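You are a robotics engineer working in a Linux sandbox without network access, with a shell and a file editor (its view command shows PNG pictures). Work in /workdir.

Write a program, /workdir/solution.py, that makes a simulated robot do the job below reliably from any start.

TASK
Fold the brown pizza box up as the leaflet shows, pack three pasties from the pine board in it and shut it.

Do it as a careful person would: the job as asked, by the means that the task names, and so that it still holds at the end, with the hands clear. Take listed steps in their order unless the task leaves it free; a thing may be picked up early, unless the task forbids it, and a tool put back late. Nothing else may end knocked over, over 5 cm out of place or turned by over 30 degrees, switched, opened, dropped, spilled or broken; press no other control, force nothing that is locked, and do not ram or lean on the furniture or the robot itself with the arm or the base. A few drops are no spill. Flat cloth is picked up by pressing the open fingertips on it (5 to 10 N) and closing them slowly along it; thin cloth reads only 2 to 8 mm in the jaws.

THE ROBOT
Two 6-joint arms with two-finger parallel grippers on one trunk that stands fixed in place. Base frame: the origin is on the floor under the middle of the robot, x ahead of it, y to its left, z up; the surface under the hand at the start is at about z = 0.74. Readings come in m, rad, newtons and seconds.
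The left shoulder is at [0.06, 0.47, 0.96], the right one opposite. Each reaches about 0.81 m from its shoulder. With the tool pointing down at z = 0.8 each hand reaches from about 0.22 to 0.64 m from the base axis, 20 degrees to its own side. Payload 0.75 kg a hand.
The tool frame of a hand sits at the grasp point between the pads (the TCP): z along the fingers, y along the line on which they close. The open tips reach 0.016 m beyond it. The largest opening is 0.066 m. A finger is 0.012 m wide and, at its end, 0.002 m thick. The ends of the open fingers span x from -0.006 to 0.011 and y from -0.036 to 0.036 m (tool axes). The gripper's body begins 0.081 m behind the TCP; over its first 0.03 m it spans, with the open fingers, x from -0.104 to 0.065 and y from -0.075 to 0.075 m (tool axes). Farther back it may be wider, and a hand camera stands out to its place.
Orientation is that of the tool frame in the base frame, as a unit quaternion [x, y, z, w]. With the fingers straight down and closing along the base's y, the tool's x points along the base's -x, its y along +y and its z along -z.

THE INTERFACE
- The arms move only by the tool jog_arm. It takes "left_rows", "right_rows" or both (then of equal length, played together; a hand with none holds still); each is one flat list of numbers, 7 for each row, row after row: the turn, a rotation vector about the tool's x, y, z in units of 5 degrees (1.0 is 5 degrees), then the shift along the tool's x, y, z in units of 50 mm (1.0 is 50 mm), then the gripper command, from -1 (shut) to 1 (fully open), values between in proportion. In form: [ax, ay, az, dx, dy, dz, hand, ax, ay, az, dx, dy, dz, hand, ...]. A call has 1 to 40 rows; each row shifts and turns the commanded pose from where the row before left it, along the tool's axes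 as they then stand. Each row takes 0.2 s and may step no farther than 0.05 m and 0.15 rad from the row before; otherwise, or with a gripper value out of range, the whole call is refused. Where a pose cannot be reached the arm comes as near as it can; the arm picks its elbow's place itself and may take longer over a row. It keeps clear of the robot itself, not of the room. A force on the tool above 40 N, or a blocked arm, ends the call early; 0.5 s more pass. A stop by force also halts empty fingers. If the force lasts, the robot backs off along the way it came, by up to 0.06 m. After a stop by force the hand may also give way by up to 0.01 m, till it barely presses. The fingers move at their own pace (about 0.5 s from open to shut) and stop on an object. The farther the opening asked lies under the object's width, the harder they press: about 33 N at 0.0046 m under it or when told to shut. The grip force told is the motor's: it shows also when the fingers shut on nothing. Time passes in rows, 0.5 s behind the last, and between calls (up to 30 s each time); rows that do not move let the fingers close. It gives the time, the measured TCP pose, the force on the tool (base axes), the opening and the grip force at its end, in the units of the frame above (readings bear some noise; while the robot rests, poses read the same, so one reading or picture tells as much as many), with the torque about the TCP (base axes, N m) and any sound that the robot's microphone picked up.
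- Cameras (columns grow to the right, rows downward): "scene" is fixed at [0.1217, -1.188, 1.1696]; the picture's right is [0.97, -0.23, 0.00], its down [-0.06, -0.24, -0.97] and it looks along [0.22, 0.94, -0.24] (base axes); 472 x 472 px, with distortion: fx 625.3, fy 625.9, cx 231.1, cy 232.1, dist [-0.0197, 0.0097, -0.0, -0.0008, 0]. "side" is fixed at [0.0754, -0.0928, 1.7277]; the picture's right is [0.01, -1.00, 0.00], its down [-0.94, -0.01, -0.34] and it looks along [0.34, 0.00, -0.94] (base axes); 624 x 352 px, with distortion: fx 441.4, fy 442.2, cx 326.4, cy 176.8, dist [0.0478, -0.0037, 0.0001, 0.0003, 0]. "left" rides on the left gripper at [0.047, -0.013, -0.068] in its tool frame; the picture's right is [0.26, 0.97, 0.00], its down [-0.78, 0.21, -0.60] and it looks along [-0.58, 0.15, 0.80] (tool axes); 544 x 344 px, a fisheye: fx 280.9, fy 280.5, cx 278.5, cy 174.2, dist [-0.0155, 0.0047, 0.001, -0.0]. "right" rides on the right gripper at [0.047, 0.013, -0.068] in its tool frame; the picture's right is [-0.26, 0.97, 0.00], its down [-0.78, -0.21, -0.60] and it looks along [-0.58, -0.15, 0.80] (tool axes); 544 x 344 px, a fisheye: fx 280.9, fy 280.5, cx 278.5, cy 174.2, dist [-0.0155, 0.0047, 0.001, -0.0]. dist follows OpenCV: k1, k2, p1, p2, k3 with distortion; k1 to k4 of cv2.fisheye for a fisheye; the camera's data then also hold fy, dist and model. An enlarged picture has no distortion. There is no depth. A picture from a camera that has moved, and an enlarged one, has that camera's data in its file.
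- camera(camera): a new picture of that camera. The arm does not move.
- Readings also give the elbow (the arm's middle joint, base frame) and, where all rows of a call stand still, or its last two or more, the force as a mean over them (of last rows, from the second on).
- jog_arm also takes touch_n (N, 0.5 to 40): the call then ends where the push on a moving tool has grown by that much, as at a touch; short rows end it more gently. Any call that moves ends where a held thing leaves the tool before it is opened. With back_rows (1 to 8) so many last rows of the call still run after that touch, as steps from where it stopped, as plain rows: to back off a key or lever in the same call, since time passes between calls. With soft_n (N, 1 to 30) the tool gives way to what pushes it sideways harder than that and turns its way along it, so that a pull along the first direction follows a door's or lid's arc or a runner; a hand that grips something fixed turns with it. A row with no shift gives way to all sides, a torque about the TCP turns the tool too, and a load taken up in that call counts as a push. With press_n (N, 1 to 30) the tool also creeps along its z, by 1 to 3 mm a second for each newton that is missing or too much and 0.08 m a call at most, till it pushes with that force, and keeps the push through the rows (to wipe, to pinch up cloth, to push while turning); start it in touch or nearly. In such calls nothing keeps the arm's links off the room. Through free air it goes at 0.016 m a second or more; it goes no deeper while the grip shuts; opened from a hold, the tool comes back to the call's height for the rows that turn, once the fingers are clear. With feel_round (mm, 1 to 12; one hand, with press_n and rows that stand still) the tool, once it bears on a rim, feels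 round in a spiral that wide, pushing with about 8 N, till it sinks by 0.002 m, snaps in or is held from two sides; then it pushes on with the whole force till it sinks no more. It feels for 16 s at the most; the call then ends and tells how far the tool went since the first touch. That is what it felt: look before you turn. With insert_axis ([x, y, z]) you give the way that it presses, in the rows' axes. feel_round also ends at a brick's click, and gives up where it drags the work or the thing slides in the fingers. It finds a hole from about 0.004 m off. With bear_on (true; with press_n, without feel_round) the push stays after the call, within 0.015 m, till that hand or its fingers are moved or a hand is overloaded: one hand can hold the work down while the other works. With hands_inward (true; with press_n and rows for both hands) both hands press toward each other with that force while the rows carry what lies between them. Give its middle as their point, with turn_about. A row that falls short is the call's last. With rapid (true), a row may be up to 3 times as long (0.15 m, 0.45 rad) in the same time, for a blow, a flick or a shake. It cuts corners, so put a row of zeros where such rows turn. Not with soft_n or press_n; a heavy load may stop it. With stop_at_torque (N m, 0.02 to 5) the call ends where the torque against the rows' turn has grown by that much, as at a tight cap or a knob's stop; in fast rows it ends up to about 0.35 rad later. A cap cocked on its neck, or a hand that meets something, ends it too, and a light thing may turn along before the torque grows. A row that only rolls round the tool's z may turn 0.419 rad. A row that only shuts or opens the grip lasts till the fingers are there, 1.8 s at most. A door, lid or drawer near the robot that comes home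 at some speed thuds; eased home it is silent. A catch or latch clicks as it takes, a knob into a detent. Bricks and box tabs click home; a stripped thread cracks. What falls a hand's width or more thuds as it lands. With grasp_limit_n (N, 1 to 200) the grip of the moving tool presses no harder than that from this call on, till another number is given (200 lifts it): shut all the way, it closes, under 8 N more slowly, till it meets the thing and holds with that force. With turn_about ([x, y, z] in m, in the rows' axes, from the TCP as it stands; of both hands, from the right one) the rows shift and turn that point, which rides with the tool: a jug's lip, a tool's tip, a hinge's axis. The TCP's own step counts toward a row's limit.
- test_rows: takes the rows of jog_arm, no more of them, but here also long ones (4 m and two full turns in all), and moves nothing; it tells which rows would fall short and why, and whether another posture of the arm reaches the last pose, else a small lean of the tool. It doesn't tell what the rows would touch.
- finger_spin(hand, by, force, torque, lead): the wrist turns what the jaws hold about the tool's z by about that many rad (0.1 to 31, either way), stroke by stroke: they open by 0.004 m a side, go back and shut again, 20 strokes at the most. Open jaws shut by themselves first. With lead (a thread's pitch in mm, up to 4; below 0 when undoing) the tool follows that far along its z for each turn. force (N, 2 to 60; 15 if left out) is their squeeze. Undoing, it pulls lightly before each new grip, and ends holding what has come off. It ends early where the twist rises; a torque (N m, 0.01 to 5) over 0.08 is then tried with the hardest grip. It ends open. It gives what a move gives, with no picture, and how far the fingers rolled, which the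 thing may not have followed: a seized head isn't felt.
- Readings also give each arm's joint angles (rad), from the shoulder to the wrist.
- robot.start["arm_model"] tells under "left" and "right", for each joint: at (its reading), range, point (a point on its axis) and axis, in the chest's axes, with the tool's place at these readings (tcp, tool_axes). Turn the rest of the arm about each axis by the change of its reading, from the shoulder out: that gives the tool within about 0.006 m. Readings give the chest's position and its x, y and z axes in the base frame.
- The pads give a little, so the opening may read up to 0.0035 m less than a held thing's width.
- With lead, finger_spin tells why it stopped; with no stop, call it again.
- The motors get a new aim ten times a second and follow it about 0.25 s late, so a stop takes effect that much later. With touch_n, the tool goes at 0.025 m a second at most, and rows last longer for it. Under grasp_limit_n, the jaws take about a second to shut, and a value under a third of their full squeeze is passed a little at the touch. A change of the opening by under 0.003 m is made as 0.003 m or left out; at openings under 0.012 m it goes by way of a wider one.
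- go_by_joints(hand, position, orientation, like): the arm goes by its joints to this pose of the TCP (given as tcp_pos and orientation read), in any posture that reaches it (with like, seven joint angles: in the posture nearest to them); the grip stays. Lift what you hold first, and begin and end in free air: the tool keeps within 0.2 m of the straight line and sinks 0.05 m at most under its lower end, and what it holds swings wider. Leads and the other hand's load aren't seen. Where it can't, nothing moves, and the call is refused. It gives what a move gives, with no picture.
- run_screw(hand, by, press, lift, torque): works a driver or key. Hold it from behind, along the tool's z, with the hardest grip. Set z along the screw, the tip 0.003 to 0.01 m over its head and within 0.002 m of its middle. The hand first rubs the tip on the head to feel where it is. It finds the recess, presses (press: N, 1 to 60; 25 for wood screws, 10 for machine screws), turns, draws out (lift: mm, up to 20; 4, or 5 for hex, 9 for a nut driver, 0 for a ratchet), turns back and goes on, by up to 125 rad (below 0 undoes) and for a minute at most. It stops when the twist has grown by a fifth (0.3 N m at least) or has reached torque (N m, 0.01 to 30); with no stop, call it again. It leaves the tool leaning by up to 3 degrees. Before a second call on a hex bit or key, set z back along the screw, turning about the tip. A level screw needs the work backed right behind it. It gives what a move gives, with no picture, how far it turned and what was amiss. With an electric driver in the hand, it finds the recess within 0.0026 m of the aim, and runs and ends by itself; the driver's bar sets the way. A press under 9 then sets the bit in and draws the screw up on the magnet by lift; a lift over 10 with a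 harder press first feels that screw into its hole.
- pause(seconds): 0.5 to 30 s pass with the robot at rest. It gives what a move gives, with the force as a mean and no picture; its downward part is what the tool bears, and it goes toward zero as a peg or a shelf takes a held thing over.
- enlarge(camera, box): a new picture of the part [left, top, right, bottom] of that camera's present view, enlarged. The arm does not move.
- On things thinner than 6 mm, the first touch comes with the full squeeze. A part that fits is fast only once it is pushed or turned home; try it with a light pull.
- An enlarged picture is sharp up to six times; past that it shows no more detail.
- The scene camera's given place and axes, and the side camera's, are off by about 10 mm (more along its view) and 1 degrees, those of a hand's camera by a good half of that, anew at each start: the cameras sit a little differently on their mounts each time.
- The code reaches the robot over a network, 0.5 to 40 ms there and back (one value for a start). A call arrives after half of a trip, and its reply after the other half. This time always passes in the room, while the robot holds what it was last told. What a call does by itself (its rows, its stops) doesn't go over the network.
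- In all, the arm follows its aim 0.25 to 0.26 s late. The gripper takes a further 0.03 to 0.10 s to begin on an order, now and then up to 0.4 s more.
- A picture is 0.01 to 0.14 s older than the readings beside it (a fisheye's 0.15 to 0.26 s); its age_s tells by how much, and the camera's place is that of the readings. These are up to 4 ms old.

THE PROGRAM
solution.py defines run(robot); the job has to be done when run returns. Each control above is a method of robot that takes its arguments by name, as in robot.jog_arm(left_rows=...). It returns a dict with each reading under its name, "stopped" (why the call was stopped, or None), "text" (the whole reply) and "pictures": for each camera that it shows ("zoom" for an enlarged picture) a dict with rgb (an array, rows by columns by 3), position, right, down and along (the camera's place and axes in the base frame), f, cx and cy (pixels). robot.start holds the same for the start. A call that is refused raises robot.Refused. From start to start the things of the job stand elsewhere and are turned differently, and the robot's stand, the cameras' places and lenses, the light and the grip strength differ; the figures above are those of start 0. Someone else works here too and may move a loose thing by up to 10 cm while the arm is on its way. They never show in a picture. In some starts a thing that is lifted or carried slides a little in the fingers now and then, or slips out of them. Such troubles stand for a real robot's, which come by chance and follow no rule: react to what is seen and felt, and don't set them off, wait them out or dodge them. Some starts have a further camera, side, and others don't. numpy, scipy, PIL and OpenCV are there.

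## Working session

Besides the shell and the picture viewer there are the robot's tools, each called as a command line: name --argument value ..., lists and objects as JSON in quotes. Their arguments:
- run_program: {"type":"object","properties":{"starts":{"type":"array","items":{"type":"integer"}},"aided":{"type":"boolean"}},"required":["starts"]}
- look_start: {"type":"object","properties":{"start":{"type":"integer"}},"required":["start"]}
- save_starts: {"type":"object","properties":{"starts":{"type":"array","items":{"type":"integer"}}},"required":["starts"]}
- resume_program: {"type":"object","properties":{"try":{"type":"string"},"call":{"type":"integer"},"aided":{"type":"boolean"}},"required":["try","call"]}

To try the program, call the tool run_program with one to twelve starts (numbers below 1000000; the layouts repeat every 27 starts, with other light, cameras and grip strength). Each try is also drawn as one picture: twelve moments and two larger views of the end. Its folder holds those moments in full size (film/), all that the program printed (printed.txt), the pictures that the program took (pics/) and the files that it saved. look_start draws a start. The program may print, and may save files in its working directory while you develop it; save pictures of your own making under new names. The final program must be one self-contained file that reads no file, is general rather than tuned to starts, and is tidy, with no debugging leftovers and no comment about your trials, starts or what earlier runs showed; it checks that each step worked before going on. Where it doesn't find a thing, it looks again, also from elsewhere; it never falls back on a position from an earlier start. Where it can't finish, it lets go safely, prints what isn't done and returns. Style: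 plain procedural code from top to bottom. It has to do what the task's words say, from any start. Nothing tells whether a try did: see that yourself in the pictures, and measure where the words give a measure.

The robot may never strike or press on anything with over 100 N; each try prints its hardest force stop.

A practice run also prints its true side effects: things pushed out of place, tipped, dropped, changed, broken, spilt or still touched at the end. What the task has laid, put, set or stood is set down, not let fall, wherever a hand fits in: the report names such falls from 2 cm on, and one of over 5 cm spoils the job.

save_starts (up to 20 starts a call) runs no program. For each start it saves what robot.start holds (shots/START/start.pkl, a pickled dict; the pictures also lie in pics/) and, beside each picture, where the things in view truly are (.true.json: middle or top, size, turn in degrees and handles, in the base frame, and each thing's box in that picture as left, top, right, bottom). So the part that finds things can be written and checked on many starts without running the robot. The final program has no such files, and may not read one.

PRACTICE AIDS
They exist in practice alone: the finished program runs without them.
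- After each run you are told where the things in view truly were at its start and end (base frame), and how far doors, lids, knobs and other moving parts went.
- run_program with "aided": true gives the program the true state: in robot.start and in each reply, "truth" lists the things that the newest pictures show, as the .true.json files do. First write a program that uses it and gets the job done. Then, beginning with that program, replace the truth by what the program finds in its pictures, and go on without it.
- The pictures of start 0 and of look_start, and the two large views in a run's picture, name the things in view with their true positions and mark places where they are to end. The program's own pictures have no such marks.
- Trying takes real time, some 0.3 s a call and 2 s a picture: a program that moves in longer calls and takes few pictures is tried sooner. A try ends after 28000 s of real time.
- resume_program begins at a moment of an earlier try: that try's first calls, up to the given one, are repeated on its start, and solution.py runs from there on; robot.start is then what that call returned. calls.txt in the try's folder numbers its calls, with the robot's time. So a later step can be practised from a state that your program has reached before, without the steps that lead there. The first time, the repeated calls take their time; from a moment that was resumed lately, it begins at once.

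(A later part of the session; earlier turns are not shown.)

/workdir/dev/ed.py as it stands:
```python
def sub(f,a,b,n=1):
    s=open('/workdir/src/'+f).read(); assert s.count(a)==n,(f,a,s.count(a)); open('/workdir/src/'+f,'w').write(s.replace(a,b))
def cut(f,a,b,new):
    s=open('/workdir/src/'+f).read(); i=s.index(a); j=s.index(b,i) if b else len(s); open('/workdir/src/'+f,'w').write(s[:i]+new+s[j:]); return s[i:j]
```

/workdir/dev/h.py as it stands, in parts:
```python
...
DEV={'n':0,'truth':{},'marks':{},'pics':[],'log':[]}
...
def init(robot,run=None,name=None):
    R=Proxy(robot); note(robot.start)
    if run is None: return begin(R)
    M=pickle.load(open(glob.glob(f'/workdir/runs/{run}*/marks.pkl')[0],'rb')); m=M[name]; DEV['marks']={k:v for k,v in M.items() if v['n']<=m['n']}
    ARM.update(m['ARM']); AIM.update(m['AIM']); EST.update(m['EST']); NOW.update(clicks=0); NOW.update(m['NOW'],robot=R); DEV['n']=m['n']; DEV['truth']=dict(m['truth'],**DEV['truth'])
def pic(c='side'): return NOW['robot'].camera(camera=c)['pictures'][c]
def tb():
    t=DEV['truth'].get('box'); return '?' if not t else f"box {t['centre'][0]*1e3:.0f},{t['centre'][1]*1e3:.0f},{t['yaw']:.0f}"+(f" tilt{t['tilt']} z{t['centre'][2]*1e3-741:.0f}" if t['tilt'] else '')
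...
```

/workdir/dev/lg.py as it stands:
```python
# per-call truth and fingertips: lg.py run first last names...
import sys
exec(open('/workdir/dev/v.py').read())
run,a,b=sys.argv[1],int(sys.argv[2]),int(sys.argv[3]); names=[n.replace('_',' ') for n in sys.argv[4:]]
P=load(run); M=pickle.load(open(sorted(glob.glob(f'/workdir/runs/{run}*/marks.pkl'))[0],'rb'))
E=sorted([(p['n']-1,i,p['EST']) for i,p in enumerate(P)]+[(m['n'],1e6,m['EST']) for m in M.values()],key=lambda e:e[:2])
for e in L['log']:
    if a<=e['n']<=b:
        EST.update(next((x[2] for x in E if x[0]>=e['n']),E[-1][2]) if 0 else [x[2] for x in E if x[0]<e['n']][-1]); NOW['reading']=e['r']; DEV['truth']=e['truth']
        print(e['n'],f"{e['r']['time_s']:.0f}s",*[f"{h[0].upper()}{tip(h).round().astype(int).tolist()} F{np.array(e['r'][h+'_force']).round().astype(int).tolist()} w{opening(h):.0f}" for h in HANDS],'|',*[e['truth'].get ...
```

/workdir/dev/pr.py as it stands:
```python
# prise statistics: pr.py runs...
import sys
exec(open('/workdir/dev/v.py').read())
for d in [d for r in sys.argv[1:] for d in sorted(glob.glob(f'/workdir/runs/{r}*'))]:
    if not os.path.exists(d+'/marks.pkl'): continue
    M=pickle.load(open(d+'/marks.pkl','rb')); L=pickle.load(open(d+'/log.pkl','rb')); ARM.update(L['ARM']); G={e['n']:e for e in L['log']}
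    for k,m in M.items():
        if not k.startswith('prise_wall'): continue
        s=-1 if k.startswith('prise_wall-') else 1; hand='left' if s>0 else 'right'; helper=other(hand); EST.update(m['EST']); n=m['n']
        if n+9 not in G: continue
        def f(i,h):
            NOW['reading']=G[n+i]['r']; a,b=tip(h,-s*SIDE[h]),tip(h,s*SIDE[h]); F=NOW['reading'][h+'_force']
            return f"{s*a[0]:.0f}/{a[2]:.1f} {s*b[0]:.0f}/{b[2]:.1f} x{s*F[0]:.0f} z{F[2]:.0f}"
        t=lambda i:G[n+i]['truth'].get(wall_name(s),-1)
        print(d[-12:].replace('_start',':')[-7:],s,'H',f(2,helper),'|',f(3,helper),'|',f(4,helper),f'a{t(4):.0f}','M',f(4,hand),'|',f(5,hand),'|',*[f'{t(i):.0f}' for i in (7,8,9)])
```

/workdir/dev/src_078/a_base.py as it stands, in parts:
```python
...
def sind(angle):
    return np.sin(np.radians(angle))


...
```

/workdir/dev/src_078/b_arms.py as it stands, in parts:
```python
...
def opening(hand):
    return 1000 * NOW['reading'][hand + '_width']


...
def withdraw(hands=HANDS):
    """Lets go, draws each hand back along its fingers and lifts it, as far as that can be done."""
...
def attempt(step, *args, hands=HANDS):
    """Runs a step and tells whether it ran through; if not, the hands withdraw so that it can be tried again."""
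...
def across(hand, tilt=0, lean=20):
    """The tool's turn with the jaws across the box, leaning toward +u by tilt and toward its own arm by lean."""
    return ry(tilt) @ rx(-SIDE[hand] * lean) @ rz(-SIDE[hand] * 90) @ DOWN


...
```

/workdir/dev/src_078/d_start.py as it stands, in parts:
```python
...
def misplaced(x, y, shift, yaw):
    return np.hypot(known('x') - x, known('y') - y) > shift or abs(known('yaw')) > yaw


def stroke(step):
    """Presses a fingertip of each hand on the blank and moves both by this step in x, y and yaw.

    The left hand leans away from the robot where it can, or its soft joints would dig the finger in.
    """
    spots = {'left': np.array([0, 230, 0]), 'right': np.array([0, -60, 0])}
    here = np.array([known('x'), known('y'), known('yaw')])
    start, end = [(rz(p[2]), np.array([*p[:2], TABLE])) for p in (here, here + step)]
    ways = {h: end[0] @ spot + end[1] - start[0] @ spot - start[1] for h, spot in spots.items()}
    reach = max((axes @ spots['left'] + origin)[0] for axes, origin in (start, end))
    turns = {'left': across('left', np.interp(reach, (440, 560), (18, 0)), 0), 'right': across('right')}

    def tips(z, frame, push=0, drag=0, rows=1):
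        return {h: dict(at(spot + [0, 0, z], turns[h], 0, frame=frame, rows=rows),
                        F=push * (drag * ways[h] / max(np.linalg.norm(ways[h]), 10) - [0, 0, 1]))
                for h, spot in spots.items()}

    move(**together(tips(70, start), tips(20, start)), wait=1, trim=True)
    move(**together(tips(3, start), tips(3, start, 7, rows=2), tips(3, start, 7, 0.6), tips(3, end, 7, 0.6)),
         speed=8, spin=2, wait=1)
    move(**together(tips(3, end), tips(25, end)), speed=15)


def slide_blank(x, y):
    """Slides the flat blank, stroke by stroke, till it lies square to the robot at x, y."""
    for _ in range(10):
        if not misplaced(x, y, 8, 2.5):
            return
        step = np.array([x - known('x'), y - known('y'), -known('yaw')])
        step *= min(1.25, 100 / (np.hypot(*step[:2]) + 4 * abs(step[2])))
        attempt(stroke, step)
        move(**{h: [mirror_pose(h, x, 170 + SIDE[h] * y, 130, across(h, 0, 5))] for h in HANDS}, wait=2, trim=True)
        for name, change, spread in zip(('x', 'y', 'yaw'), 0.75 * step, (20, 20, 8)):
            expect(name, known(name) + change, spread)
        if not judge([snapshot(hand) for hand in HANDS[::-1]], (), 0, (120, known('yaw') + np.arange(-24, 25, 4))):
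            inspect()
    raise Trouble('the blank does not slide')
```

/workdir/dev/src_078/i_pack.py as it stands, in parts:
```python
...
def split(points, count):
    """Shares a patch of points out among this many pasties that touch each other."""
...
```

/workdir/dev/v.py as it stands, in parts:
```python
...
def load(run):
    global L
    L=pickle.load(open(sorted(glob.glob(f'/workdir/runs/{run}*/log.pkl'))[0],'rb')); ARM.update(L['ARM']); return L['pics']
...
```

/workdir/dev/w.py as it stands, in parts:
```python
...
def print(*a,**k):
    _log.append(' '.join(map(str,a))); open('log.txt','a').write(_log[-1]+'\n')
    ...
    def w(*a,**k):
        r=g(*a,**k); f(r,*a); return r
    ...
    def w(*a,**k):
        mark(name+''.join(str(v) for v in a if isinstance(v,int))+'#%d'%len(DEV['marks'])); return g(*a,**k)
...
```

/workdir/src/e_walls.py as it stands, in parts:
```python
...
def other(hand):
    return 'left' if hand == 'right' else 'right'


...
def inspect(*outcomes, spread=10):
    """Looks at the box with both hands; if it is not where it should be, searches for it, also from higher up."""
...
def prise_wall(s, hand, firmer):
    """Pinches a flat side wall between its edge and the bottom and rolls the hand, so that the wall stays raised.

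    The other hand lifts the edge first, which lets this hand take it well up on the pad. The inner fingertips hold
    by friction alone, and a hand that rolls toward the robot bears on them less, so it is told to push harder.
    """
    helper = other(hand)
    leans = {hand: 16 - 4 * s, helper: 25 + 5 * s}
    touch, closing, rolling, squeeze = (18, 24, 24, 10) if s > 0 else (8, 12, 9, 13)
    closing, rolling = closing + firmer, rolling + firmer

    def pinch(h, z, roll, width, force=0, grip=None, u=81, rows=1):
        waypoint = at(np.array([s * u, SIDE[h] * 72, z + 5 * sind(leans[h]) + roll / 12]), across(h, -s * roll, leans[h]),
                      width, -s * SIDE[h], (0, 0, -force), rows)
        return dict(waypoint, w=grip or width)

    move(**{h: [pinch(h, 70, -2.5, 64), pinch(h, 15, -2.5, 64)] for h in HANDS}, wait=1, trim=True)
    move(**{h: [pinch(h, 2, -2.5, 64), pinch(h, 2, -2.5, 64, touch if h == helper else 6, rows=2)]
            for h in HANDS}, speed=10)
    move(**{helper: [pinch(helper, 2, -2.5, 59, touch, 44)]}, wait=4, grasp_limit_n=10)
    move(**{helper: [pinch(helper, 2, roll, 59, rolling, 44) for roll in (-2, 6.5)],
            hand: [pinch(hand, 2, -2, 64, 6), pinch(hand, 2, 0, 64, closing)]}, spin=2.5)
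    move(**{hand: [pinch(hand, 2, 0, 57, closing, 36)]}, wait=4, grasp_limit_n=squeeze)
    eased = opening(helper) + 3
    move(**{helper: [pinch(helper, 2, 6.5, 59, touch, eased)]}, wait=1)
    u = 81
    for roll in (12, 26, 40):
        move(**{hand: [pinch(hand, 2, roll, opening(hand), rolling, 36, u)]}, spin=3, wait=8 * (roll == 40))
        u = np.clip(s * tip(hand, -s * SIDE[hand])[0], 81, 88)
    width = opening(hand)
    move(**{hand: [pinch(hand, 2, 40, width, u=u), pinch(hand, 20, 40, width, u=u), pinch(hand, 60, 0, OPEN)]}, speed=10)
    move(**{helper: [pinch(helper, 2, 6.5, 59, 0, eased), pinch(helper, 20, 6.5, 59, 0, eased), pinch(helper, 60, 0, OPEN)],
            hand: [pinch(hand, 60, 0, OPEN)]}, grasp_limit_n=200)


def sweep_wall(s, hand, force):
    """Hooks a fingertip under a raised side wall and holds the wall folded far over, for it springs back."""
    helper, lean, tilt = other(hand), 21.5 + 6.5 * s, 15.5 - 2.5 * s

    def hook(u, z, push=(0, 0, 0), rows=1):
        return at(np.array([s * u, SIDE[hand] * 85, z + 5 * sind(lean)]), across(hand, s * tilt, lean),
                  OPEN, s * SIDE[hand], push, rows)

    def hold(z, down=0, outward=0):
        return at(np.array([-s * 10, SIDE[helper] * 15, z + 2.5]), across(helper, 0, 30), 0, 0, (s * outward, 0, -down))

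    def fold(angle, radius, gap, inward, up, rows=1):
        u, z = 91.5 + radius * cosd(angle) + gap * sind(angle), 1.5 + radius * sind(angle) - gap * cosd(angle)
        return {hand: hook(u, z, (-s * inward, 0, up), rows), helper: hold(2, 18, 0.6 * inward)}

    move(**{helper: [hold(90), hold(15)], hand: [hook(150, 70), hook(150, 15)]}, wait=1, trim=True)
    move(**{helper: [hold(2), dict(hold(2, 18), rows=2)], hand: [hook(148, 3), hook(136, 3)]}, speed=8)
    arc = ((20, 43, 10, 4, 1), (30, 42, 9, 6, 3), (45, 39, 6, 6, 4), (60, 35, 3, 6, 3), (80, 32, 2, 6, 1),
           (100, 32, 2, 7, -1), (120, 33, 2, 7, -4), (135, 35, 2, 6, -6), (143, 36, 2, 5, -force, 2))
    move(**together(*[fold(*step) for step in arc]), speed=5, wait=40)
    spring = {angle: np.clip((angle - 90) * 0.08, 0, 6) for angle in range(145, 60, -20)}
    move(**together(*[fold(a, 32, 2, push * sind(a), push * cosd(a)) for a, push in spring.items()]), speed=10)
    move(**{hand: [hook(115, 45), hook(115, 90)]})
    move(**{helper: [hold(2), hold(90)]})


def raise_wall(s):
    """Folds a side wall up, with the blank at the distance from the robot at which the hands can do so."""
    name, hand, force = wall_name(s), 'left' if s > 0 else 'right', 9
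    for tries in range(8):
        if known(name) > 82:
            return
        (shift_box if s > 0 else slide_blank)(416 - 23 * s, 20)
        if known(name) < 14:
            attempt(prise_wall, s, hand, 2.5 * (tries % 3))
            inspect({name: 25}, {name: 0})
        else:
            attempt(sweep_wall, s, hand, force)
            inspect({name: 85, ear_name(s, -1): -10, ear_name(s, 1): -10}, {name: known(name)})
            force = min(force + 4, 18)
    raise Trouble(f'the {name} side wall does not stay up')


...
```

```bash
cd /workdir && python dev/pr.py 082 | sort -k2,2n -s; for d in runs/082*; do echo $d $(grep -A12 '^\[prise_wall1' $d/log.txt | grep -o 'box [-0-9,]*' | sed -n '1p;11p' | tr '\n' ' ') $(grep '^   true' $d/log.txt | tail -1 | cut -c8-80); done; grep -h '!!' runs/082*/log.txt
```

```text
082:127 -1 H 81/4.5 147/1.9 x7 z20 | 81/4.1 139/1.9 x8 z18 | 81/4.2 138/10.3 x8 z18 a10 M 82/4.7 147/4.4 x8 z22 | 82/4.5 137/4.0 x8 z21 | 23 36 49
/082:14 -1 H 81/3.2 147/0.6 x4 z13 | 82/3.4 140/1.1 x3 z14 | 82/3.5 139/9.4 x3 z10 a9 M 83/5.2 148/4.3 x4 z17 | 83/5.2 139/4.6 x4 z16 | 1 1 1
/082:14 -1 H 81/3.3 146/0.7 x2 z16 | 82/3.2 140/0.7 x4 z14 | 82/3.2 138/9.4 x5 z18 a12 M 79/5.1 145/3.3 x2 z15 | 80/5.2 138/3.9 x4 z18 | 26 38 51
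/082:15 -1 H 81/4.3 147/1.5 x4 z18 | 82/4.1 138/1.7 x6 z18 | 81/4.0 137/9.9 x6 z17 a10 M 81/3.1 147/2.8 x6 z20 | 82/2.9 137/2.8 x6 z18 | 22 35 48
082:232 -1 H 83/4.8 149/2.4 x8 z26 | 84/4.9 139/2.6 x8 z25 | 83/4.9 138/10.5 x8 z21 a10 M 80/3.6 145/3.5 x7 z22 | 81/3.3 137/2.8 x6 z21 | 23 35 48
082:301 -1 H 80/4.6 146/1.7 x2 z19 | 82/4.2 139/1.7 x5 z19 | 83/4.0 138/9.8 x7 z16 a10 M 81/4.1 146/4.0 x9 z22 | 81/4.0 136/3.7 x7 z25 | 24 36 49
082:302 -1 H 81/5.6 147/2.8 x7 z24 | 84/5.2 144/2.7 x9 z22 | 84/5.0 139/10.8 x10 z19 a10 M 80/3.7 146/2.9 x3 z15 | 81/3.7 138/3.3 x3 z16 | 23 36 49
s/082:5 -1 H 83/5.1 149/2.8 x12 z27 | 83/4.9 139/2.9 x11 z24 | 82/4.9 137/11.1 x11 z23 a10 M 82/3.6 147/3.7 x8 z22 | 82/3.6 137/3.5 x8 z24 | 25 38 50
s/082:7 -1 H 81/4.5 147/1.6 x6 z21 | 82/3.9 137/1.6 x8 z22 | 81/4.2 136/10.2 x7 z21 a10 M 82/2.9 147/2.5 x4 z16 | 82/3.1 136/2.7 x-0 z19 | 22 36 49
082:127 1 H 82/4.6 148/2.5 x-7 z23 | 83/4.6 139/3.6 x7 z13 | 80/4.7 136/11.3 x12 z14 a10 M 79/3.6 144/4.2 x11 z17 | 79/3.9 137/4.5 x6 z15 | 24 38 46
/082:14 1 H 81/4.3 146/2.0 x-8 z27 | 81/4.1 140/2.4 x8 z16 | 80/4.7 139/11.7 x5 z21 a11 M 77/2.0 141/1.9 x4 z14 | 76/2.0 138/1.9 x10 z14 | 25 41 48
/082:15 1 H 84/4.3 150/2.5 x8 z19 | 82/4.5 138/3.2 x4 z12 | 81/4.5 136/11.0 x11 z14 a10 M 78/3.1 144/3.1 x7 z18 | 78/3.4 136/3.5 x0 z16 | 24 39 48
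082:232 1 H 82/3.6 147/1.5 x5 z20 | 83/3.9 138/2.7 x7 z13 | 81/4.1 134/10.3 x12 z14 a10 M 79/4.0 144/4.4 x11 z17 | 78/3.9 137/4.4 x8 z18 | 24 34 47
082:301 1 H 81/4.9 146/3.0 x-4 z20 | 81/5.0 139/3.4 x4 z12 | 81/5.2 137/11.6 x12 z16 a10 M 80/2.7 144/3.4 x6 z18 | 79/2.6 138/3.3 x9 z18 | 24 34 47
082:302 1 H 82/3.9 148/1.7 x5 z20 | 82/4.0 139/2.4 x4 z10 | 81/4.0 137/10.8 x14 z13 a11 M 79/3.9 145/4.2 x8 z18 | 79/3.6 138/3.9 x9 z18 | 25 42 49
s/082:5 1 H 84/4.2 150/2.3 x8 z22 | 84/4.0 139/2.8 x10 z12 | 81/4.5 136/11.1 x12 z14 a10 M 79/3.8 144/5.2 x8 z13 | 78/3.8 136/4.9 x12 z14 | 23 38 46
s/082:7 1 H 81/3.5 147/1.2 x3 z20 | 81/3.9 139/2.3 x3 z11 | 79/4.0 135/10.0 x10 z14 a10 M 78/3.9 143/4.7 x12 z16 | 78/3.8 137/4.7 x10 z16 | 23 34 46
runs/082_start127 box 388,25,1 box 377,18,5 ne=87 nfe=-13 nbe=-13 fa=83 box 387,23,1 est 394.3,20.7,0.6
runs/082_start14 box 389,19,-1 box 377,11,6 ne=89 nfe=-30 nbe=-32 fa=84 ffe=-4 fbe=-4 box 391,21,0 est 391.2,20.5,0.
runs/082_start15 box 391,29,1 box 382,23,4 ne=85 nfe=-9 nbe=-9 fa=84 box 382,24,4 est 385.6,17.3,3.4
runs/082_start232 box 395,21,1 box 386,18,3 ne=84 nbe=-5 fa=82 box 387,20,4 est 387.7,21.3,3.6
runs/082_start301 box 393,16,-1 box 384,10,3 ne=86 nfe=-11 nbe=-11 fa=84 box 389,16,0 est 389.4,19.7,0.6
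runs/082_start302 box 394,20,1 box 388,16,3 ne=87 nfe=-11 nbe=-14 fa=83 box 388,17,3 est 388.3,18.6,2.9
runs/082_start5 box 393,15,-1 box 381,9,4 ne=86 nfe=-9 nbe=-11 fa=84 box 392,16,1 est 392.8,19.5,1.1
runs/082_start7 box 393,23,0 box 382,17,5 ne=87 nfe=-14 nbe=-14 fa=83 box 391,22,1 est 392.3,19.5,1.0
  !! 43 stopped in row 7 (left hand): the force on the tool passed its limit at 40 N (the readings are from after the stop); the commanded pose is now the measured one
  !! 50 stopped in row 21 (left hand): the force on the tool passed its limit at 40 N (the readings are from after the stop); the commanded pose is now the measured one
```

```bash
cd /workdir && for s in 232 302; do grep -B4 -A3 '!!' runs/082_start$s/log.txt | cut -c1-200; echo; done; grep -A8 -m1 '^\[prise_wall-1' runs/082_start14/log.txt | cut -c1-200
```

```text
   mv 39 l: in[-81.3, 74.3, 4.7] out[-137.5, 10.9] w56.5 g0 F[-10, 10, 23] r: in[-80.9, -75.8, 3.2] out[-136.4, 2.7] w55.5 g11 F[-6, -9, 20] 9.8 box 440,17,-2
   mv 40 l: in[-81.0, 74.4, 4.7] out[-137.0, 10.9] w56.4 g0 F[-9, 9, 22] r: in[-85.6, -74.7, 3.7] out[-134.2, 13.3] w49.6 g10 F[-8, -10, 18] 22.8 box 440,17,-2
   mv 41 l: in[-80.5, 74.4, 4.8] out[-136.7, 11.0] w56.6 g0 F[-8, 9, 21] r: in[-90.2, -74.6, 4.3] out[-130.6, 22.4] w44.3 g12 F[-8, -8, 18] 34.7 box 441,17,-3
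   mv 42 l: in[-79.9, 74.3, 5.0] out[-136.3, 11.2] w56.7 g0 F[-7, 8, 20] r: in[-88.8, -75.3, 4.3] out[-123.5, 31.5] w44.1 g11 F[-8, -11, 20] 48.5 box 441,17,-3
  !! 43 stopped in row 7 (left hand): the force on the tool passed its limit at 40 N (the readings are from after the stop); the commanded pose is now the measured one
   mv 43 l: in[-78.9, 73.3, 5.3] out[-136.3, 11.5] w57.7 g0 F[-3, 2, 5] r: in[-85.4, -73.8, 24.0] out[-135.9, 53.9] w58.7 g0 F[-6, -6, 2] 21.3 box 442,15,-3
prise_wall: stopped in row 7 (left hand): the force on the tool passed its limit at 40 N (the readings are from after the stop); the commanded pose is now the measured one
   true ne=21 box 448,12,-3 est 449.2,14.1,-2.8

   true ne=22 box 441,16,0 est 443.0,18.2,-0.1
     est 47  near=21 [(179, 6), (257, 1), (180, 6), (258, 1)]
   slid 47 box 441,16,0 est 443.0,18.2,-0.1 []
[sweep_wall-19#3: call 47, 66 s]
  !! 50 stopped in row 21 (left hand): the force on the tool passed its limit at 40 N (the readings are from after the stop); the commanded pose is now the measured one
sweep_wall: stopped in row 21 (left hand): the force on the tool passed its limit at 40 N (the readings are from after the stop); the commanded pose is now the measured one
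   true ne=67 box 470,23,5 est 470.6,24.6,5.5
     est 59  near=68 near back ear=-2 near front ear=0 [(190, 4), (273, 1), (68, 123), (221, 70)]

[prise_wall-1#2: call 33, 42 s]
   mv 34 l: in[-85.2, 77.2, 18.1] out[-151.0, 15.1] w65.9 g0 F[0, 1, 3] r: in[-82.5, -72.8, 16.6] out[-148.0, 13.4] w65.6 g0 F[1, 1, 3] 0.2 box 437,19,-1
   mv 35 l: in[-81.2, 74.4, 3.2] out[-146.6, 0.6] w65.5 g0 F[-4, 3, 13] r: in[-82.6, -72.7, 5.4] out[-148.0, 2.6] w65.5 g0 F[-4, -5, 14] 0.2 box 438,20,-1
   mv 36 l: in[-81.9, 74.3, 3.4] out[-139.6, 1.1] w57.8 g8 F[-3, 4, 14] r: in[-82.6, -72.6, 5.4] out[-148.0, 2.5] w65.5 g0 F[-2, -6, 15] 0.3 box 438,20,-1
   mv 37 l: in[-82.2, 74.1, 3.5] out[-138.8, 9.4] w56.9 g8 F[-3, 3, 10] r: in[-82.5, -72.7, 5.2] out[-147.8, 4.3] w65.3 g0 F[-4, -4, 17] 9.1 box 438,20,-1
   mv 38 l: in[-84.2, 75.2, 3.4] out[-128.3, 8.1] w44.4 g1 F[-1, 1, 9] r: in[-83.3, -72.8, 5.2] out[-139.5, 4.6] w56.2 g12 F[-4, -3, 16] 0.4 box 437,20,-1
   mv 39 l: in[-83.8, 75.0, 3.4] out[-130.2, 8.6] w46.7 g0 F[-1, 1, 13] r: in[-83.2, -72.9, 5.2] out[-139.4, 4.6] w56.2 g11 F[-3, -2, 16] 0.4 box 437,20,-1
   mv 40 l: in[-84.1, 74.8, 3.6] out[-130.5, 8.8] w46.7 g0 F[-1, 1, 11] r: in[-86.8, -76.0, 5.5] out[-122.1, 12.1] w35.9 g1 F[0, 1, 7] 1.3 box 437,20,-1
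   mv 41 l: in[-84.0, 74.9, 3.6] out[-130.7, 8.9] w47.0 g0 F[0, 0, 11] r: in[-86.0, -75.4, 5.4] out[-117.6, 19.8] w34.7 g0 F[-4, -4, 13] 1.3 box 437,20,-1
```

```bash
cd /workdir && cat > dev/fr.py <<'E'
# largest force reading per step: fr.py runs...
import sys,pickle,glob,os,re,collections,numpy as np
S=collections.defaultdict(list)
for d in [d for r in sys.argv[1:] for d in sorted(glob.glob(f'/workdir/runs/{r}*'))]:
    if not os.path.exists(d+'/marks.pkl'): continue
    M=sorted((m['n'],int(k.split('#')[1]) if '#' in k else 999,k.split('#')[0]) for k,m in pickle.load(open(d+'/marks.pkl','rb')).items()); L=pickle.load(open(d+'/log.pkl','rb'))
    for e in L['log']:
        m=[m for m in M if m[0]<e['n']][-1]
        for h in ('left','right'): S[re.sub(r'(wall-?1)\d+',r'\1',m[2]),e['n']-m[0],h].append(np.linalg.norm(e['r'][h+'_force']))
for k,v in S.items():
    if max(v)>30 : print(k,len(v),np.sort(v).round().astype(int).tolist()[::-1][:9],'median',round(np.median(v)))
E
python dev/fr.py 062 065 067 074 082
```

```text
('prise_wall-1', 2, 'left') 30 [34, 34, 33, 32, 32, 29, 29, 28, 27] median 25
('prise_wall-1', 3, 'left') 30 [39, 31, 31, 29, 29, 28, 28, 27, 27] median 24
('prise_wall-1', 6, 'left') 30 [30, 29, 29, 28, 27, 27, 27, 27, 25] median 23
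('close_front', 11, 'left') 12 [31, 31, 30, 27, 24, 20, 19, 16, 14] median 19
('lock_front', 1, 'left') 20 [30, 30, 19, 19, 19, 19, 18, 18, 17] median 15
('lock_front', 2, 'left') 20 [30, 28, 26, 25, 22, 20, 20, 20, 20] median 19
('press_rim', 2, 'right') 20 [32, 31, 31, 29, 29, 29, 29, 29, 28] median 25
('squeeze_wing-1', 2, 'right') 22 [30, 30, 30, 30, 30, 29, 29, 29, 29] median 28
('squeeze_wing-1', 3, 'right') 22 [34, 32, 32, 31, 31, 31, 30, 30, 29] median 29
('squeeze_wing-1', 4, 'right') 22 [33, 31, 31, 31, 30, 30, 29, 29, 29] median 28
('squeeze_wing-1', 5, 'right') 22 [30, 30, 28, 5, 5, 4, 4, 4, 4] median 4
('squeeze_wing-1', 6, 'right') 22 [30, 30, 29, 16, 16, 15, 15, 14, 14] median 13
('squeeze_wing1', 2, 'right') 20 [34, 33, 30, 30, 29, 29, 29, 29, 29] median 28
('squeeze_wing1', 3, 'right') 20 [32, 30, 29, 29, 29, 28, 28, 28, 28] median 28
('squeeze_wing1', 4, 'right') 20 [30, 30, 29, 29, 29, 29, 29, 28, 28] median 28
```

```bash
cd /workdir && sed 's/if max(v)>30 :/if k[0].startswith("sweep_wall-") and k[1]<6 and k[2]=="left":/' dev/fr.py > /tmp/fr2.py && python /tmp/fr2.py 062 065 067 074 082; python dev/lg.py 082_start302 48 54 near; python dev/lg.py 082_start5 48 52 near
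```

```text
('sweep_wall-1', 1, 'left') 29 [6, 6, 4, 3, 3, 3, 3, 3, 3] median 3
('sweep_wall-1', 2, 'left') 29 [30, 29, 29, 28, 27, 27, 27, 27, 26] median 25
('sweep_wall-1', 3, 'left') 29 [26, 26, 26, 25, 25, 25, 25, 24, 24] median 24
('sweep_wall-1', 4, 'left') 29 [27, 26, 26, 25, 25, 25, 25, 25, 25] median 24
('sweep_wall-1', 5, 'left') 29 [28, 28, 28, 28, 28, 28, 27, 27, 27] median 25
48 68s L[9, 17, 16] F[2, -1, 2] w0 R[-119, -85, 25] F[0, 2, 3] w66 | 22.2 box 441,16,0
49 70s L[9, 15, 6] F[0, 0, 26] w0 R[-107, -90, 13] F[-4, -4, 2] w66 | 22.2 box 442,15,0
50 74s L[10, 15, 7] F[2, -1, 0] w0 R[-39, -91, 37] F[3, 4, 2] w66 | 132.4 box 443,16,0
51 76s L[14, 12, 9] F[-1, 0, 3] w16 R[-41, -90, 37] F[3, 4, -2] w66 | 70.0 box 465,22,4
52 77s L[12, 36, 49] F[8, -6, -4] w16 R[-41, -90, 37] F[3, 4, -3] w66 | 69.7 box 465,22,4
53 79s L[12, 38, 113] F[0, -1, -4] w16 R[-41, -91, 36] F[2, 4, -2] w66 | 69.5 box 465,22,4
54 80s L[12, 38, 113] F[0, 0, -4] w16 R[-38, -89, 38] F[0, 2, 0] w66 | 69.0 box 468,23,5
48 80s L[8, 14, 93] F[0, 0, -4] w0 R[-83, -85, 100] F[0, 1, -3] w66 | 85.6 box 443,18,0
49 82s L[-48, 167, 131] F[7, -4, -2] w66 R[-39, -172, 127] F[-5, -6, -1] w66 | 85.6 box 443,18,0
52 85s L[-96, 57, 66] F[1, -1, 3] w44 R[-91, -282, 161] F[5, 4, -1] w66 | 85.6 box 443,18,0
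```

```bash
cd /workdir && cat > solution.py <<'E'
exec(open('/workdir/dev/h.py').read()); exec(open('/workdir/dev/w.py').read()); DEV['quiet']=1
_mv=move
def move(*a,**k):
    if k.get('wait')==40:
        for i,(l,r) in enumerate(zip(k['left'],k['right'])):
            _mv(left=[l],right=[r],speed=5); R=NOW['reading']
            print(i,tip('left').round(1),np.round(R['left_force']),np.round(R['left_moment'],2),tip('right').round(1),np.round(R['right_force']),np.round(R['right_moment'],2),DEV['truth'].get('near'),tb())
            if i in (5,6,7):
                for c in R['pictures'].keys()|{'scene'}: pass
                pic('scene')
                if 'side' in DEV['cams']: pic('side')
        raise SystemError('done')
    return _mv(*a,**k)
@guarded
def run(robot):
    init(robot,'082_start302','sweep_wall-19#3'); DEV['cams']=[os.path.basename(f)[4:-4] for f in glob.glob('/workdir/runs/082_start302/pics/000_*.png')]; sweep_wall(-1,'right',9)
E
```

```text
(no output)
```

resume_program --try "082_start302" --call 47 --aided true

```text
start 302: the program ran to its end; ended at 79 s after 17 calls; force stops 0; side effects: oven box is still touched; oven box left front ear is still touched; picture: runs/083_start302/film.png
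truly, at the start (base frame, m): brown pizza box middle [0.423, 0.028, 0.741], turned 24.0 degrees; pasty middle [0.372, -0.309, 0.764], turned -108.0 degrees; brown pizza box inside top [0.422, 0.03, 0.743], turned 24.0 degrees; pasty middle [0.445, -0.341, 0.764], turned -119.0 degrees; pasty middle [0.519, -0.373, 0.764], turned -111.0 degrees; brown pizza box left side middle [0.317, -0.018, 0.741], turned to 0.0 degrees (shut 90.0, open 0.0); brown pizza box left back ear middle [0.269, 0.092, 0.741], turned to 0.0 degrees (shut 90.0, open 0.0); brown pizza box back wall middle [0.374, 0.139, 0.741], turned to -0.0 degrees (shut 90.0, open 0.0); brown pizza box left front ear middle [0.366, -0.13, 0.741], turned to -0.0 degrees (shut 90.0, open 0.0); brown pizza box front wall middle [0.471, -0.082, 0.741], turned to -0.0 degrees (shut 90.0, open 0.0); brown pizza box right side middle [0.529, 0.075, 0.741], turned to 0.0 degrees (shut 90.0, open 0.0); brown pizza box right back ear middle [0.48, 0.185, 0.741], turned to 0.0 degrees (shut 90.0, open 0.0); brown pizza box wall top middle [0.482, -0.107, 0.741], turned to -0.0 degrees (shut 90.0, open 0.0); pine board middle [0.445, -0.341, 0.746], turned -114.0 degrees; brown pizza box left lid wing middle [0.23, 0.206, 0.741], turned to 0.0 degrees (shut 90.0, open 0.0); brown pizza box lid middle [0.328, 0.245, 0.741], turned to 0.0 degrees (shut 90.0, open 0.0)
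truly, at the end (base frame, m): brown pizza box middle [0.442, 0.016, 0.741], turned 0.0 degrees; pasty middle [0.372, -0.309, 0.764], turned -108.0 degrees; brown pizza box inside top [0.442, 0.018, 0.743], turned 0.0 degrees; pasty middle [0.445, -0.341, 0.764], turned -119.0 degrees; pasty middle [0.519, -0.373, 0.764], turned -111.0 degrees; brown pizza box left front ear middle [0.366, -0.106, 0.761], turned to -11.3 degrees (shut 90.0, open 0.0); brown pizza box front wall middle [0.442, -0.105, 0.741], turned to 0.0 degrees (shut 90.0, open 0.0); brown pizza box wall top middle [0.442, -0.132, 0.742], turned to -0.1 degrees (shut 90.0, open 0.0); brown pizza box left side middle [0.369, 0.016, 0.756], turned to 142.4 degrees (shut 90.0, open 0.0); brown pizza box back wall middle [0.442, 0.137, 0.741], turned to 0.1 degrees (shut 90.0, open 0.0); brown pizza box inner wall middle [0.442, -0.159, 0.742], turned to 0.8 degrees (shut 90.0, open 0.0); brown pizza box right side middle [0.557, 0.016, 0.742], turned to 0.2 degrees (shut 90.0, open 0.0); brown pizza box left back ear middle [0.365, 0.135, 0.762], turned to -15.3 degrees (shut 90.0, open 0.0); brown pizza box right back ear middle [0.557, 0.136, 0.742], turned to 0.8 degrees (shut 90.0, open 0.0); brown pizza box right front ear middle [0.557, -0.106, 0.742], turned to 0.0 degrees (shut 90.0, open 0.0); brown pizza box lid middle [0.442, 0.252, 0.742], turned to -0.1 degrees (shut 90.0, open 0.0)
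truly, parts that move: brown pizza box left side turns from 90 (shut) to 0 (open) degrees: 0 at the start, 0 to 142.4 on the way, 142.4 at the end; brown pizza box left back ear turns from 90 (shut) to 0 (open) degrees: 0 at the start, -15.3 to 1.1 on the way, -15.3 at the end; brown pizza box back wall turns from 90 (shut) to 0 (open) degrees: -0 at the start, -0 to 0.5 on the way, 0.1 at the end; brown pizza box left front ear turns from 90 (shut) to 0 (open) degrees: -0 at the start, -11.3 to 5.6 on the way, -11.3 at the end; brown pizza box front wall turns from 90 (shut) to 0 (open) degrees: -0 at the start, -1.8 to 0.2 on the way, 0 at the end; brown pizza box right side turns from 90 (shut) to 0 (open) degrees: 0 at the start, 0 to 0.2 on the way, 0.2 at the end; brown pizza box right back ear turns from 90 (shut) to 0 (open) degrees: 0 at the start, 0 to 0.8 on the way, 0.8 at the end; brown pizza box wall top turns from 90 (shut) to 0 (open) degrees: -0 at the start, -0.1 to 0.6 on the way, -0.1 at the end
```

```bash
cd /workdir && d=$(ls -d runs/* | tail -1); cut -c1-200 $d/log.txt | head -12; ls $d/pics | grep png
```

```text
[sweep_wall-19#4: call 47, 66 s]
0 [ 9.1 15.4  6.4] [ 5. -2. 25.] [ 0.1 -0.1 -0. ] [-97.8 -90.8  15.8] [-4. -1. -5.] [0.1 0.  0.1] 25.6 box 441,16,0
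1 [ 9.  15.4  6.5] [ 4.  1. 26.] [ 0.  -0.1  0. ] [-90.8 -90.7  27.2] [-4.  0. -4.] [0.  0.1 0. ] 41.2 box 441,16,0
2 [ 9.  15.4  6.5] [ 3. -0. 27.] [ 0.1 -0.2 -0. ] [-81.1 -90.9  36.3] [ -5.  -1. -10.] [ 0.1 -0.1  0.1] 57.2 box 441,16,0
3 [ 9.  15.4  6.5] [ 3.  1. 26.] [ 0.  -0.1 -0. ] [-71.5 -91.2  41.9] [-9. -6. -4.] [ 0.1 -0.1  0.1] 72.0 box 441,16,0
4 [ 9.  15.4  6.5] [ 3.  0. 26.] [ 0.1 -0.1 -0.1] [-61.2 -91.5  43.8] [-10.  -6.  -0.] [ 0.1 -0.   0. ] 90.9 box 441,16,0
5 [ 9.1 15.4  6.5] [ 5. -1. 26.] [ 0.1 -0.2 -0.1] [-50.7 -91.8  43.3] [-12.  -7.   2.] [0.1 0.1 0. ] 108.6 box 441,16,0
6 [ 9.1 15.4  6.7] [ 6. -1. 24.] [-0.  -0.2  0.1] [-41.4 -91.8  40. ] [-10.  -4.   4.] [-0.1  0.2 -0.1] 127.0 box 442,16,0
7 [ 8.8 15.6  6.4] [ 2. -0. 22.] [-0.1 -0.3  0.1] [-33.9 -94.2  37.2] [-14.  -9.  12.] [-0.1  0.4  0.1] 137.7 box 442,16,0
8 [ 9.  15.8  6.3] [ 4. -1. 22.] [-0.1 -0.  -0. ] [-32.3 -93.5  35.5] [-16. -11.  20.] [-0.3  0.8  0.2] 142.3 box 442,16,0
y", line 16, in run
    init(robot,'082_start302','sweep_wall-19#3'); DEV['cams']=[os.path.basename(f)[4:-4] for f in glob.glob('/workdir/runs/082_start302/pics/000_*.png')]; sweep_wall(-1,'right',9)
058_right.png
068_scene.png
069_side.png
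071_scene.png
072_side.png
074_scene.png
075_side.png
```

```bash
cd /workdir && python - <<'E'
import cv2,numpy as np
a=cv2.imread('runs/083_start302/pics/074_scene.png'); b=cv2.imread('runs/083_start302/pics/075_side.png')
g=lambda i:(255*(i/255.)**(1/1.8)).astype(np.uint8)
a=cv2.resize(g(a),(600,600),interpolation=cv2.INTER_CUBIC); b=cv2.resize(g(b[60:330,150:450]),(666,600),interpolation=cv2.INTER_CUBIC)
cv2.imwrite('t.png',np.hstack([a,b]))
E
```

```text
(no output)
```

View /workdir/t.png

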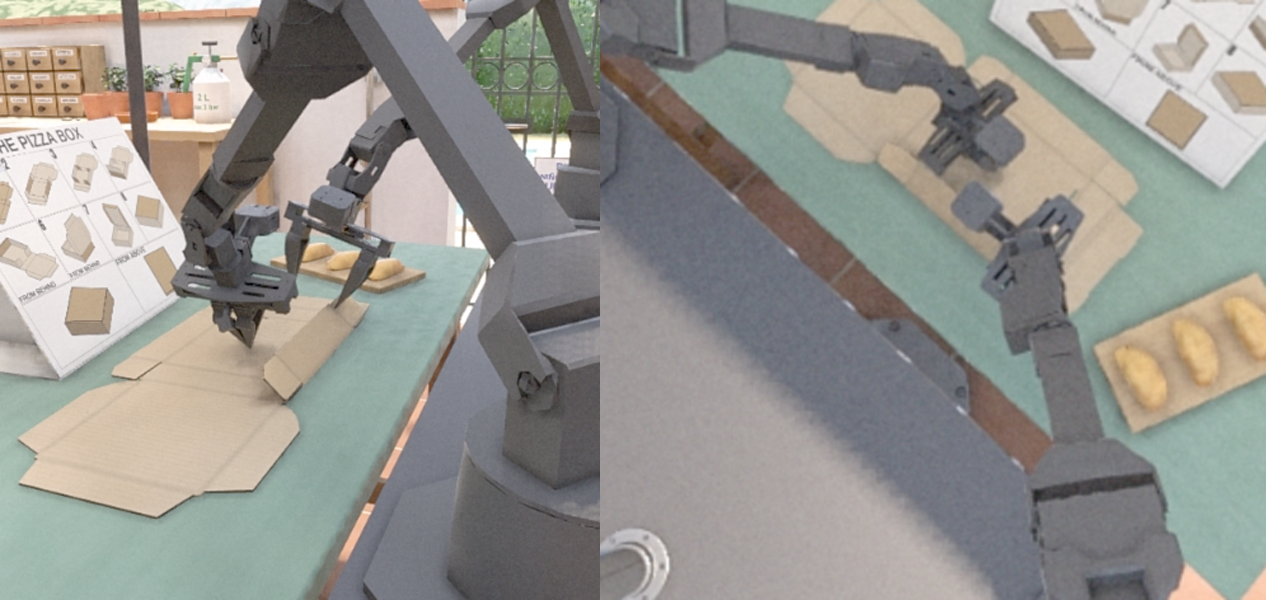

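```bash
cd /workdir && cat > solution.py <<'E'
exec(open('/workdir/dev/h.py').read()); exec(open('/workdir/dev/w.py').read()); DEV['quiet']=1
@guarded
def run(robot):
    init(robot,'082_start302','sweep_wall-19#3')
    for i in range(6):
        try:
            _mv=move
            s,hand,helper,lean,tilt=-1,'right','left',15,18
            if i==0: sweep_wall(-1,'right',9)
            else:
                src=open('/workdir/src/e_walls.py').read(); a=src.index('def sweep_wall'); b=src.index('def raise_wall')
                code=src[a:b].replace('wait=40','wait=2').replace('hook(148, 3), hook(136, 3)','hook(150, 15)').replace('(20, 43, 10, 4, 1), (30, 42, 9, 6, 3), (45, 39, 6, 6, 4), (60, 35, 3, 6, 3), ','(50, 39, 6, 1, 0), (60, 35, 3, 1, 0), ')
                exec(code,globals()); sweep_wall(-1,'right',9)
            print(i,'ok',tb())
        except Trouble as t:
            print(i,t); withdraw(); break
        inspect({'near':85})
E
```

```text
(no output)
```

resume_program --try "082_start302" --call 47 --aided true

```text
start 302: the program ran to its end; ended at 174 s after 55 calls; force stops 0; side effects: none; picture: runs/084_start302/film.png
truly, at the start (base frame, m): brown pizza box middle [0.423, 0.028, 0.741], turned 24.0 degrees; pasty middle [0.372, -0.309, 0.764], turned -108.0 degrees; brown pizza box inside top [0.422, 0.03, 0.743], turned 24.0 degrees; pasty middle [0.445, -0.341, 0.764], turned -119.0 degrees; pasty middle [0.519, -0.373, 0.764], turned -111.0 degrees; brown pizza box left side middle [0.317, -0.018, 0.741], turned to 0.0 degrees (shut 90.0, open 0.0); brown pizza box left back ear middle [0.269, 0.092, 0.741], turned to 0.0 degrees (shut 90.0, open 0.0); brown pizza box back wall middle [0.374, 0.139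, 0.741], turned to -0.0 degrees (shut 90.0, open 0.0); brown pizza box left front ear middle [0.366, -0.13, 0.741], turned to -0.0 degrees (shut 90.0, open 0.0); brown pizza box front wall middle [0.471, -0.082, 0.741], turned to -0.0 degrees (shut 90.0, open 0.0); brown pizza box right side middle [0.529, 0.075, 0.741], turned to 0.0 degrees (shut 90.0, open 0.0); brown pizza box right back ear middle [0.48, 0.185, 0.741], turned to 0.0 degrees (shut 90.0, open 0.0); brown pizza box wall top middle [0.482, -0.107, 0.741], turned to -0.0 degrees (shut 90.0, open 0.0); pine board middle [0.445, -0.341, 0.746], turned -114.0 degrees; brown pizza box left lid wing middle [0.23, 0.206, 0.741], turned to 0.0 degrees (shut 90.0, open 0.0); brown pizza box lid middle [0.328, 0.245, 0.741], turned to 0.0 degrees (shut 90.0, open 0.0)
truly, at the end (base frame, m): brown pizza box middle [0.447, 0.012, 0.741], turned 0.0 degrees; pasty middle [0.372, -0.309, 0.764], turned -108.0 degrees; brown pizza box inside top [0.447, 0.013, 0.743], turned 0.0 degrees; pasty middle [0.445, -0.341, 0.764], turned -119.0 degrees; pasty middle [0.519, -0.373, 0.764], turned -111.0 degrees; brown pizza box left front ear middle [0.351, -0.111, 0.765], turned to -9.1 degrees (shut 90.0, open 0.0); brown pizza box left back ear middle [0.347, 0.13, 0.765], turned to -12.9 degrees (shut 90.0, open 0.0); brown pizza box inner wall middle [0.448, -0.164, 0.742], turned to 0.0 degrees (shut 90.0, open 0.0); brown pizza box wall top middle [0.448, -0.137, 0.742], turned to -0.0 degrees (shut 90.0, open 0.0); brown pizza box front wall middle [0.448, -0.109, 0.742], turned to 0.0 degrees (shut 90.0, open 0.0); brown pizza box back wall middle [0.446, 0.132, 0.741], turned to -0.0 degrees (shut 90.0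, open 0.0); brown pizza box lid middle [0.445, 0.248, 0.741], turned to -0.0 degrees (shut 90.0, open 0.0); brown pizza box left lid wing middle [0.339, 0.25, 0.742], turned to 0.5 degrees (shut 90.0, open 0.0); brown pizza box left side middle [0.354, 0.011, 0.766], turned to 86.9 degrees (shut 90.0, open 0.0); brown pizza box right back ear middle [0.561, 0.133, 0.742], turned to 0.8 degrees (shut 90.0, open 0.0); brown pizza box right front ear middle [0.563, -0.11, 0.742], turned to 0.0 degrees (shut 90.0, open 0.0)
truly, parts that move: brown pizza box left side turns from 90 (shut) to 0 (open) degrees: 0 at the start, 0 to 146.6 on the way, 86.9 at the end; brown pizza box left back ear turns from 90 (shut) to 0 (open) degrees: 0 at the start, -27.9 to 1.1 on the way, -12.9 at the end; brown pizza box back wall turns from 90 (shut) to 0 (open) degrees: -0 at the start, -0 to 0.1 on the way, -0 at the end; brown pizza box left front ear turns from 90 (shut) to 0 (open) degrees: -0 at the start, -27.3 to -0 on the way, -9.1 at the end; brown pizza box front wall turns from 90 (shut) to 0 (open) degrees: -0 at the start, -0 to 0.1 on the way, 0 at the end; brown pizza box right side turns from 90 (shut) to 0 (open) degrees: 0 at the start, 0 to 0.2 on the way, 0.2 at the end; brown pizza box right back ear turns from 90 (shut) to 0 (open) degrees: 0 at the start, 0 to 0.8 on the way, 0.8 at the end; brown pizza box wall top turns from 90 (shut) to 0 (open) degrees: -0 at the start, -0 to -0 on the way, -0 at the end
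```

```bash
cd /workdir && d=$(ls -d runs/* | tail -1); grep -v '^     est\|^   true' $d/log.txt | cut -c1-160 | head -20
```

```text
[sweep_wall-19#4: call 47, 66 s]
0 ok box 442,15,0
1 ok box 443,15,0
2 ok box 444,14,0
3 ok box 446,12,0
4 ok box 446,12,0
5 ok box 447,12,0
[end: call 102, 174 s]
```

```bash
cd /workdir && for w in 'near wing' 'far wing' 'flap' 'near side wall' 'far side wall'; do echo "$w:" $(grep -h "grip the $w" runs/06[5-9]*/log.txt runs/07*/log.txt runs/082*/log.txt | awk '{print $NF}' | sort -n | uniq -c | awk '{printf "%sx%s ",$2,$1}'); done; grep -h -B2 -A3 'wing is not in' runs/*/log.txt | cut -c1-170 | tail -20
```

```text
near wing: 1.8x1 2.0x3 2.2x4 5.0x1 5.8x1 6.1x1 6.3x1
far wing: 1.8x1 2.0x4 2.2x3 6.5x1 6.7x1 6.8x2
flap: 1.8x1 2.0x4 2.2x3
near side wall: 1.7x3 1.8x11 1.9x2 2.0x24 2.1x1 2.2x7
far side wall: 1.8x2 2.0x4 2.2x2
--
     est 218  near wing=98 [(188, 12), (112, 0)]
[squeeze_wing1#22: call 218, 457 s]
squeeze_wing: the far wing is not in the jaws
   true fr=89 ri=89 in=90 ba=21 li=16 fl=-4 ne=89 nfe=90 nbe=82 nw=172 fa=89 ffe=90 fbe=82 fw=66 box 402,14,5 est 405.0,21.4,4.5
     est 230  far wing=76 [(180, 12), (103, 0), (181, 12), (103, 0)]
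   true fr=89 ri=89 in=90 ba=20 li=16 fl=-4 ne=89 nfe=90 nbe=82 nw=172 fa=89 ffe=90 fbe=82 fw=66 box 397,12,0 est 400.9,19.7,-0.6
--
     est 212  far wing=68 [(195, 2), (100, 2)]
[squeeze_wing-1#20: call 212, 424 s]
squeeze_wing: the near wing is not in the jaws
   true fr=89 ri=90 in=89 ba=35 li=-2 ne=89 nfe=90 nbe=88 nw=74 fa=89 ffe=90 fbe=84 fw=128 box 400,11,-9 est 401.3,15.2,-8.3
     est 224  near wing=78 [(199, 1), (99, 4), (187, 1), (98, 5)]
   true fr=89 ri=90 in=89 ba=35 li=-2 ne=89 nfe=90 nbe=88 nw=74 fa=89 ffe=90 fbe=84 fw=128 box 399,16,-1 est 400.6,20.0,-0.7
     est 232  [(201, 1), (103, 6)]
[squeeze_wing-1#21: call 232, 462 s]
squeeze_wing: the near wing is not in the jaws
   true fr=89 ri=90 in=89 ba=33 li=-2 ne=89 nfe=90 nbe=88 nw=83 fa=89 ffe=90 fbe=84 fw=128 box 396,9,-7 est 398.6,12.9,-6.9
     est 244  near wing=82 [(215, 1), (111, 2), (204, 1), (118, 2)]
   true fr=89 ri=90 in=89 ba=33 li=-2 ne=89 nfe=90 nbe=88 nw=83 fa=89 ffe=90 fbe=84 fw=128 box 400,18,-1 est 402.7,21.3,-0.8
```

```bash
cd /workdir && python - <<'E'
exec(open('dev/ed.py').read())
cut('e_walls.py','    def pinch(h, z, roll, width, force=0, grip=None, u=81, rows=1):','    move(**{h: [pinch(h, 70','''    def pinch(h, z, roll, width, force=0, grip=None, u=81, v=72, rows=1):
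        waypoint = at(np.array([s * u, SIDE[h] * v, z + 5 * sind(leans[h]) + roll / 12]), across(h, -s * roll, leans[h]),
                      width, -s * SIDE[h], (0, 0, -force), rows)
        return dict(waypoint, w=grip or width)

''')
cut('e_walls.py','    width = opening(hand)\n    move(**{hand: [pinch(hand, 2, 40','def sweep_wall(','''    width, aside = opening(hand), pinch(hand, 60, 0, OPEN, v=100)
    move(**{hand: [pinch(hand, 2, 40, width, u=u), pinch(hand, 20, 40, width, u=u), aside],
            helper: [pinch(helper, 2, 6.5, 59, force, eased) for force in (touch, touch, 0)]}, speed=10)
    move(**{helper: [pinch(helper, 20, 6.5, 59, 0, eased), pinch(helper, 60, 0, OPEN)]}, grasp_limit_n=200)


''')
sub('e_walls.py',"helper, lean, tilt = other(hand), 21.5 + 6.5 * s, 15.5 - 2.5 * s","helper = other(hand)\n    lean, tilt, weight = (28, 13, 18) if s > 0 else (15, 18, 15)")
sub('e_walls.py',"SIDE[helper] * 15, z + 2.5]","SIDE[helper] * 22, z + 2.5]")
sub('e_walls.py',"hold(2, 18, 0.6 * inward)","hold(2, weight, 0.6 * inward)")
sub('e_walls.py',"dict(hold(2, 18), rows=2)","dict(hold(2, weight), rows=2)")
sub('d_start.py',"def stroke(step):","def stroke(step, force):")
sub('d_start.py',"tips(3, start, 7, rows=2), tips(3, start, 7, 0.6), tips(3, end, 7, 0.6)),\n         speed=8","tips(3, start, force, rows=2), tips(3, start, force, 0.6),\n                    tips(3, end, force, 0.6)), speed=8")
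sub('d_start.py',"    for _ in range(10):\n        if not misplaced(x, y, 8, 2.5):","    for strokes in range(12):\n        if not misplaced(x, y, 8, 2.5):")
sub('d_start.py',"attempt(stroke, step)","attempt(stroke, step, 7 if strokes < 5 or strokes % 2 else 11)")
E
cp dev/dev_solution.py solution.py; echo "DEV['quiet']=1" >> solution.py; grep -n "def stroke" -A24 src/d_start.py | tail -8
```

```text
58-    move(**together(tips(70, start), tips(20, start)), wait=1, trim=True)
59-    move(**together(tips(3, start), tips(3, start, force, rows=2), tips(3, start, force, 0.6),
60-                    tips(3, end, force, 0.6)), speed=8, spin=2, wait=1)
61-    move(**together(tips(3, end), tips(25, end)), speed=15)
62-
63-
64-def slide_blank(x, y):
65-    """Slides the flat blank, stroke by stroke, till it lies square to the robot at x, y."""
```

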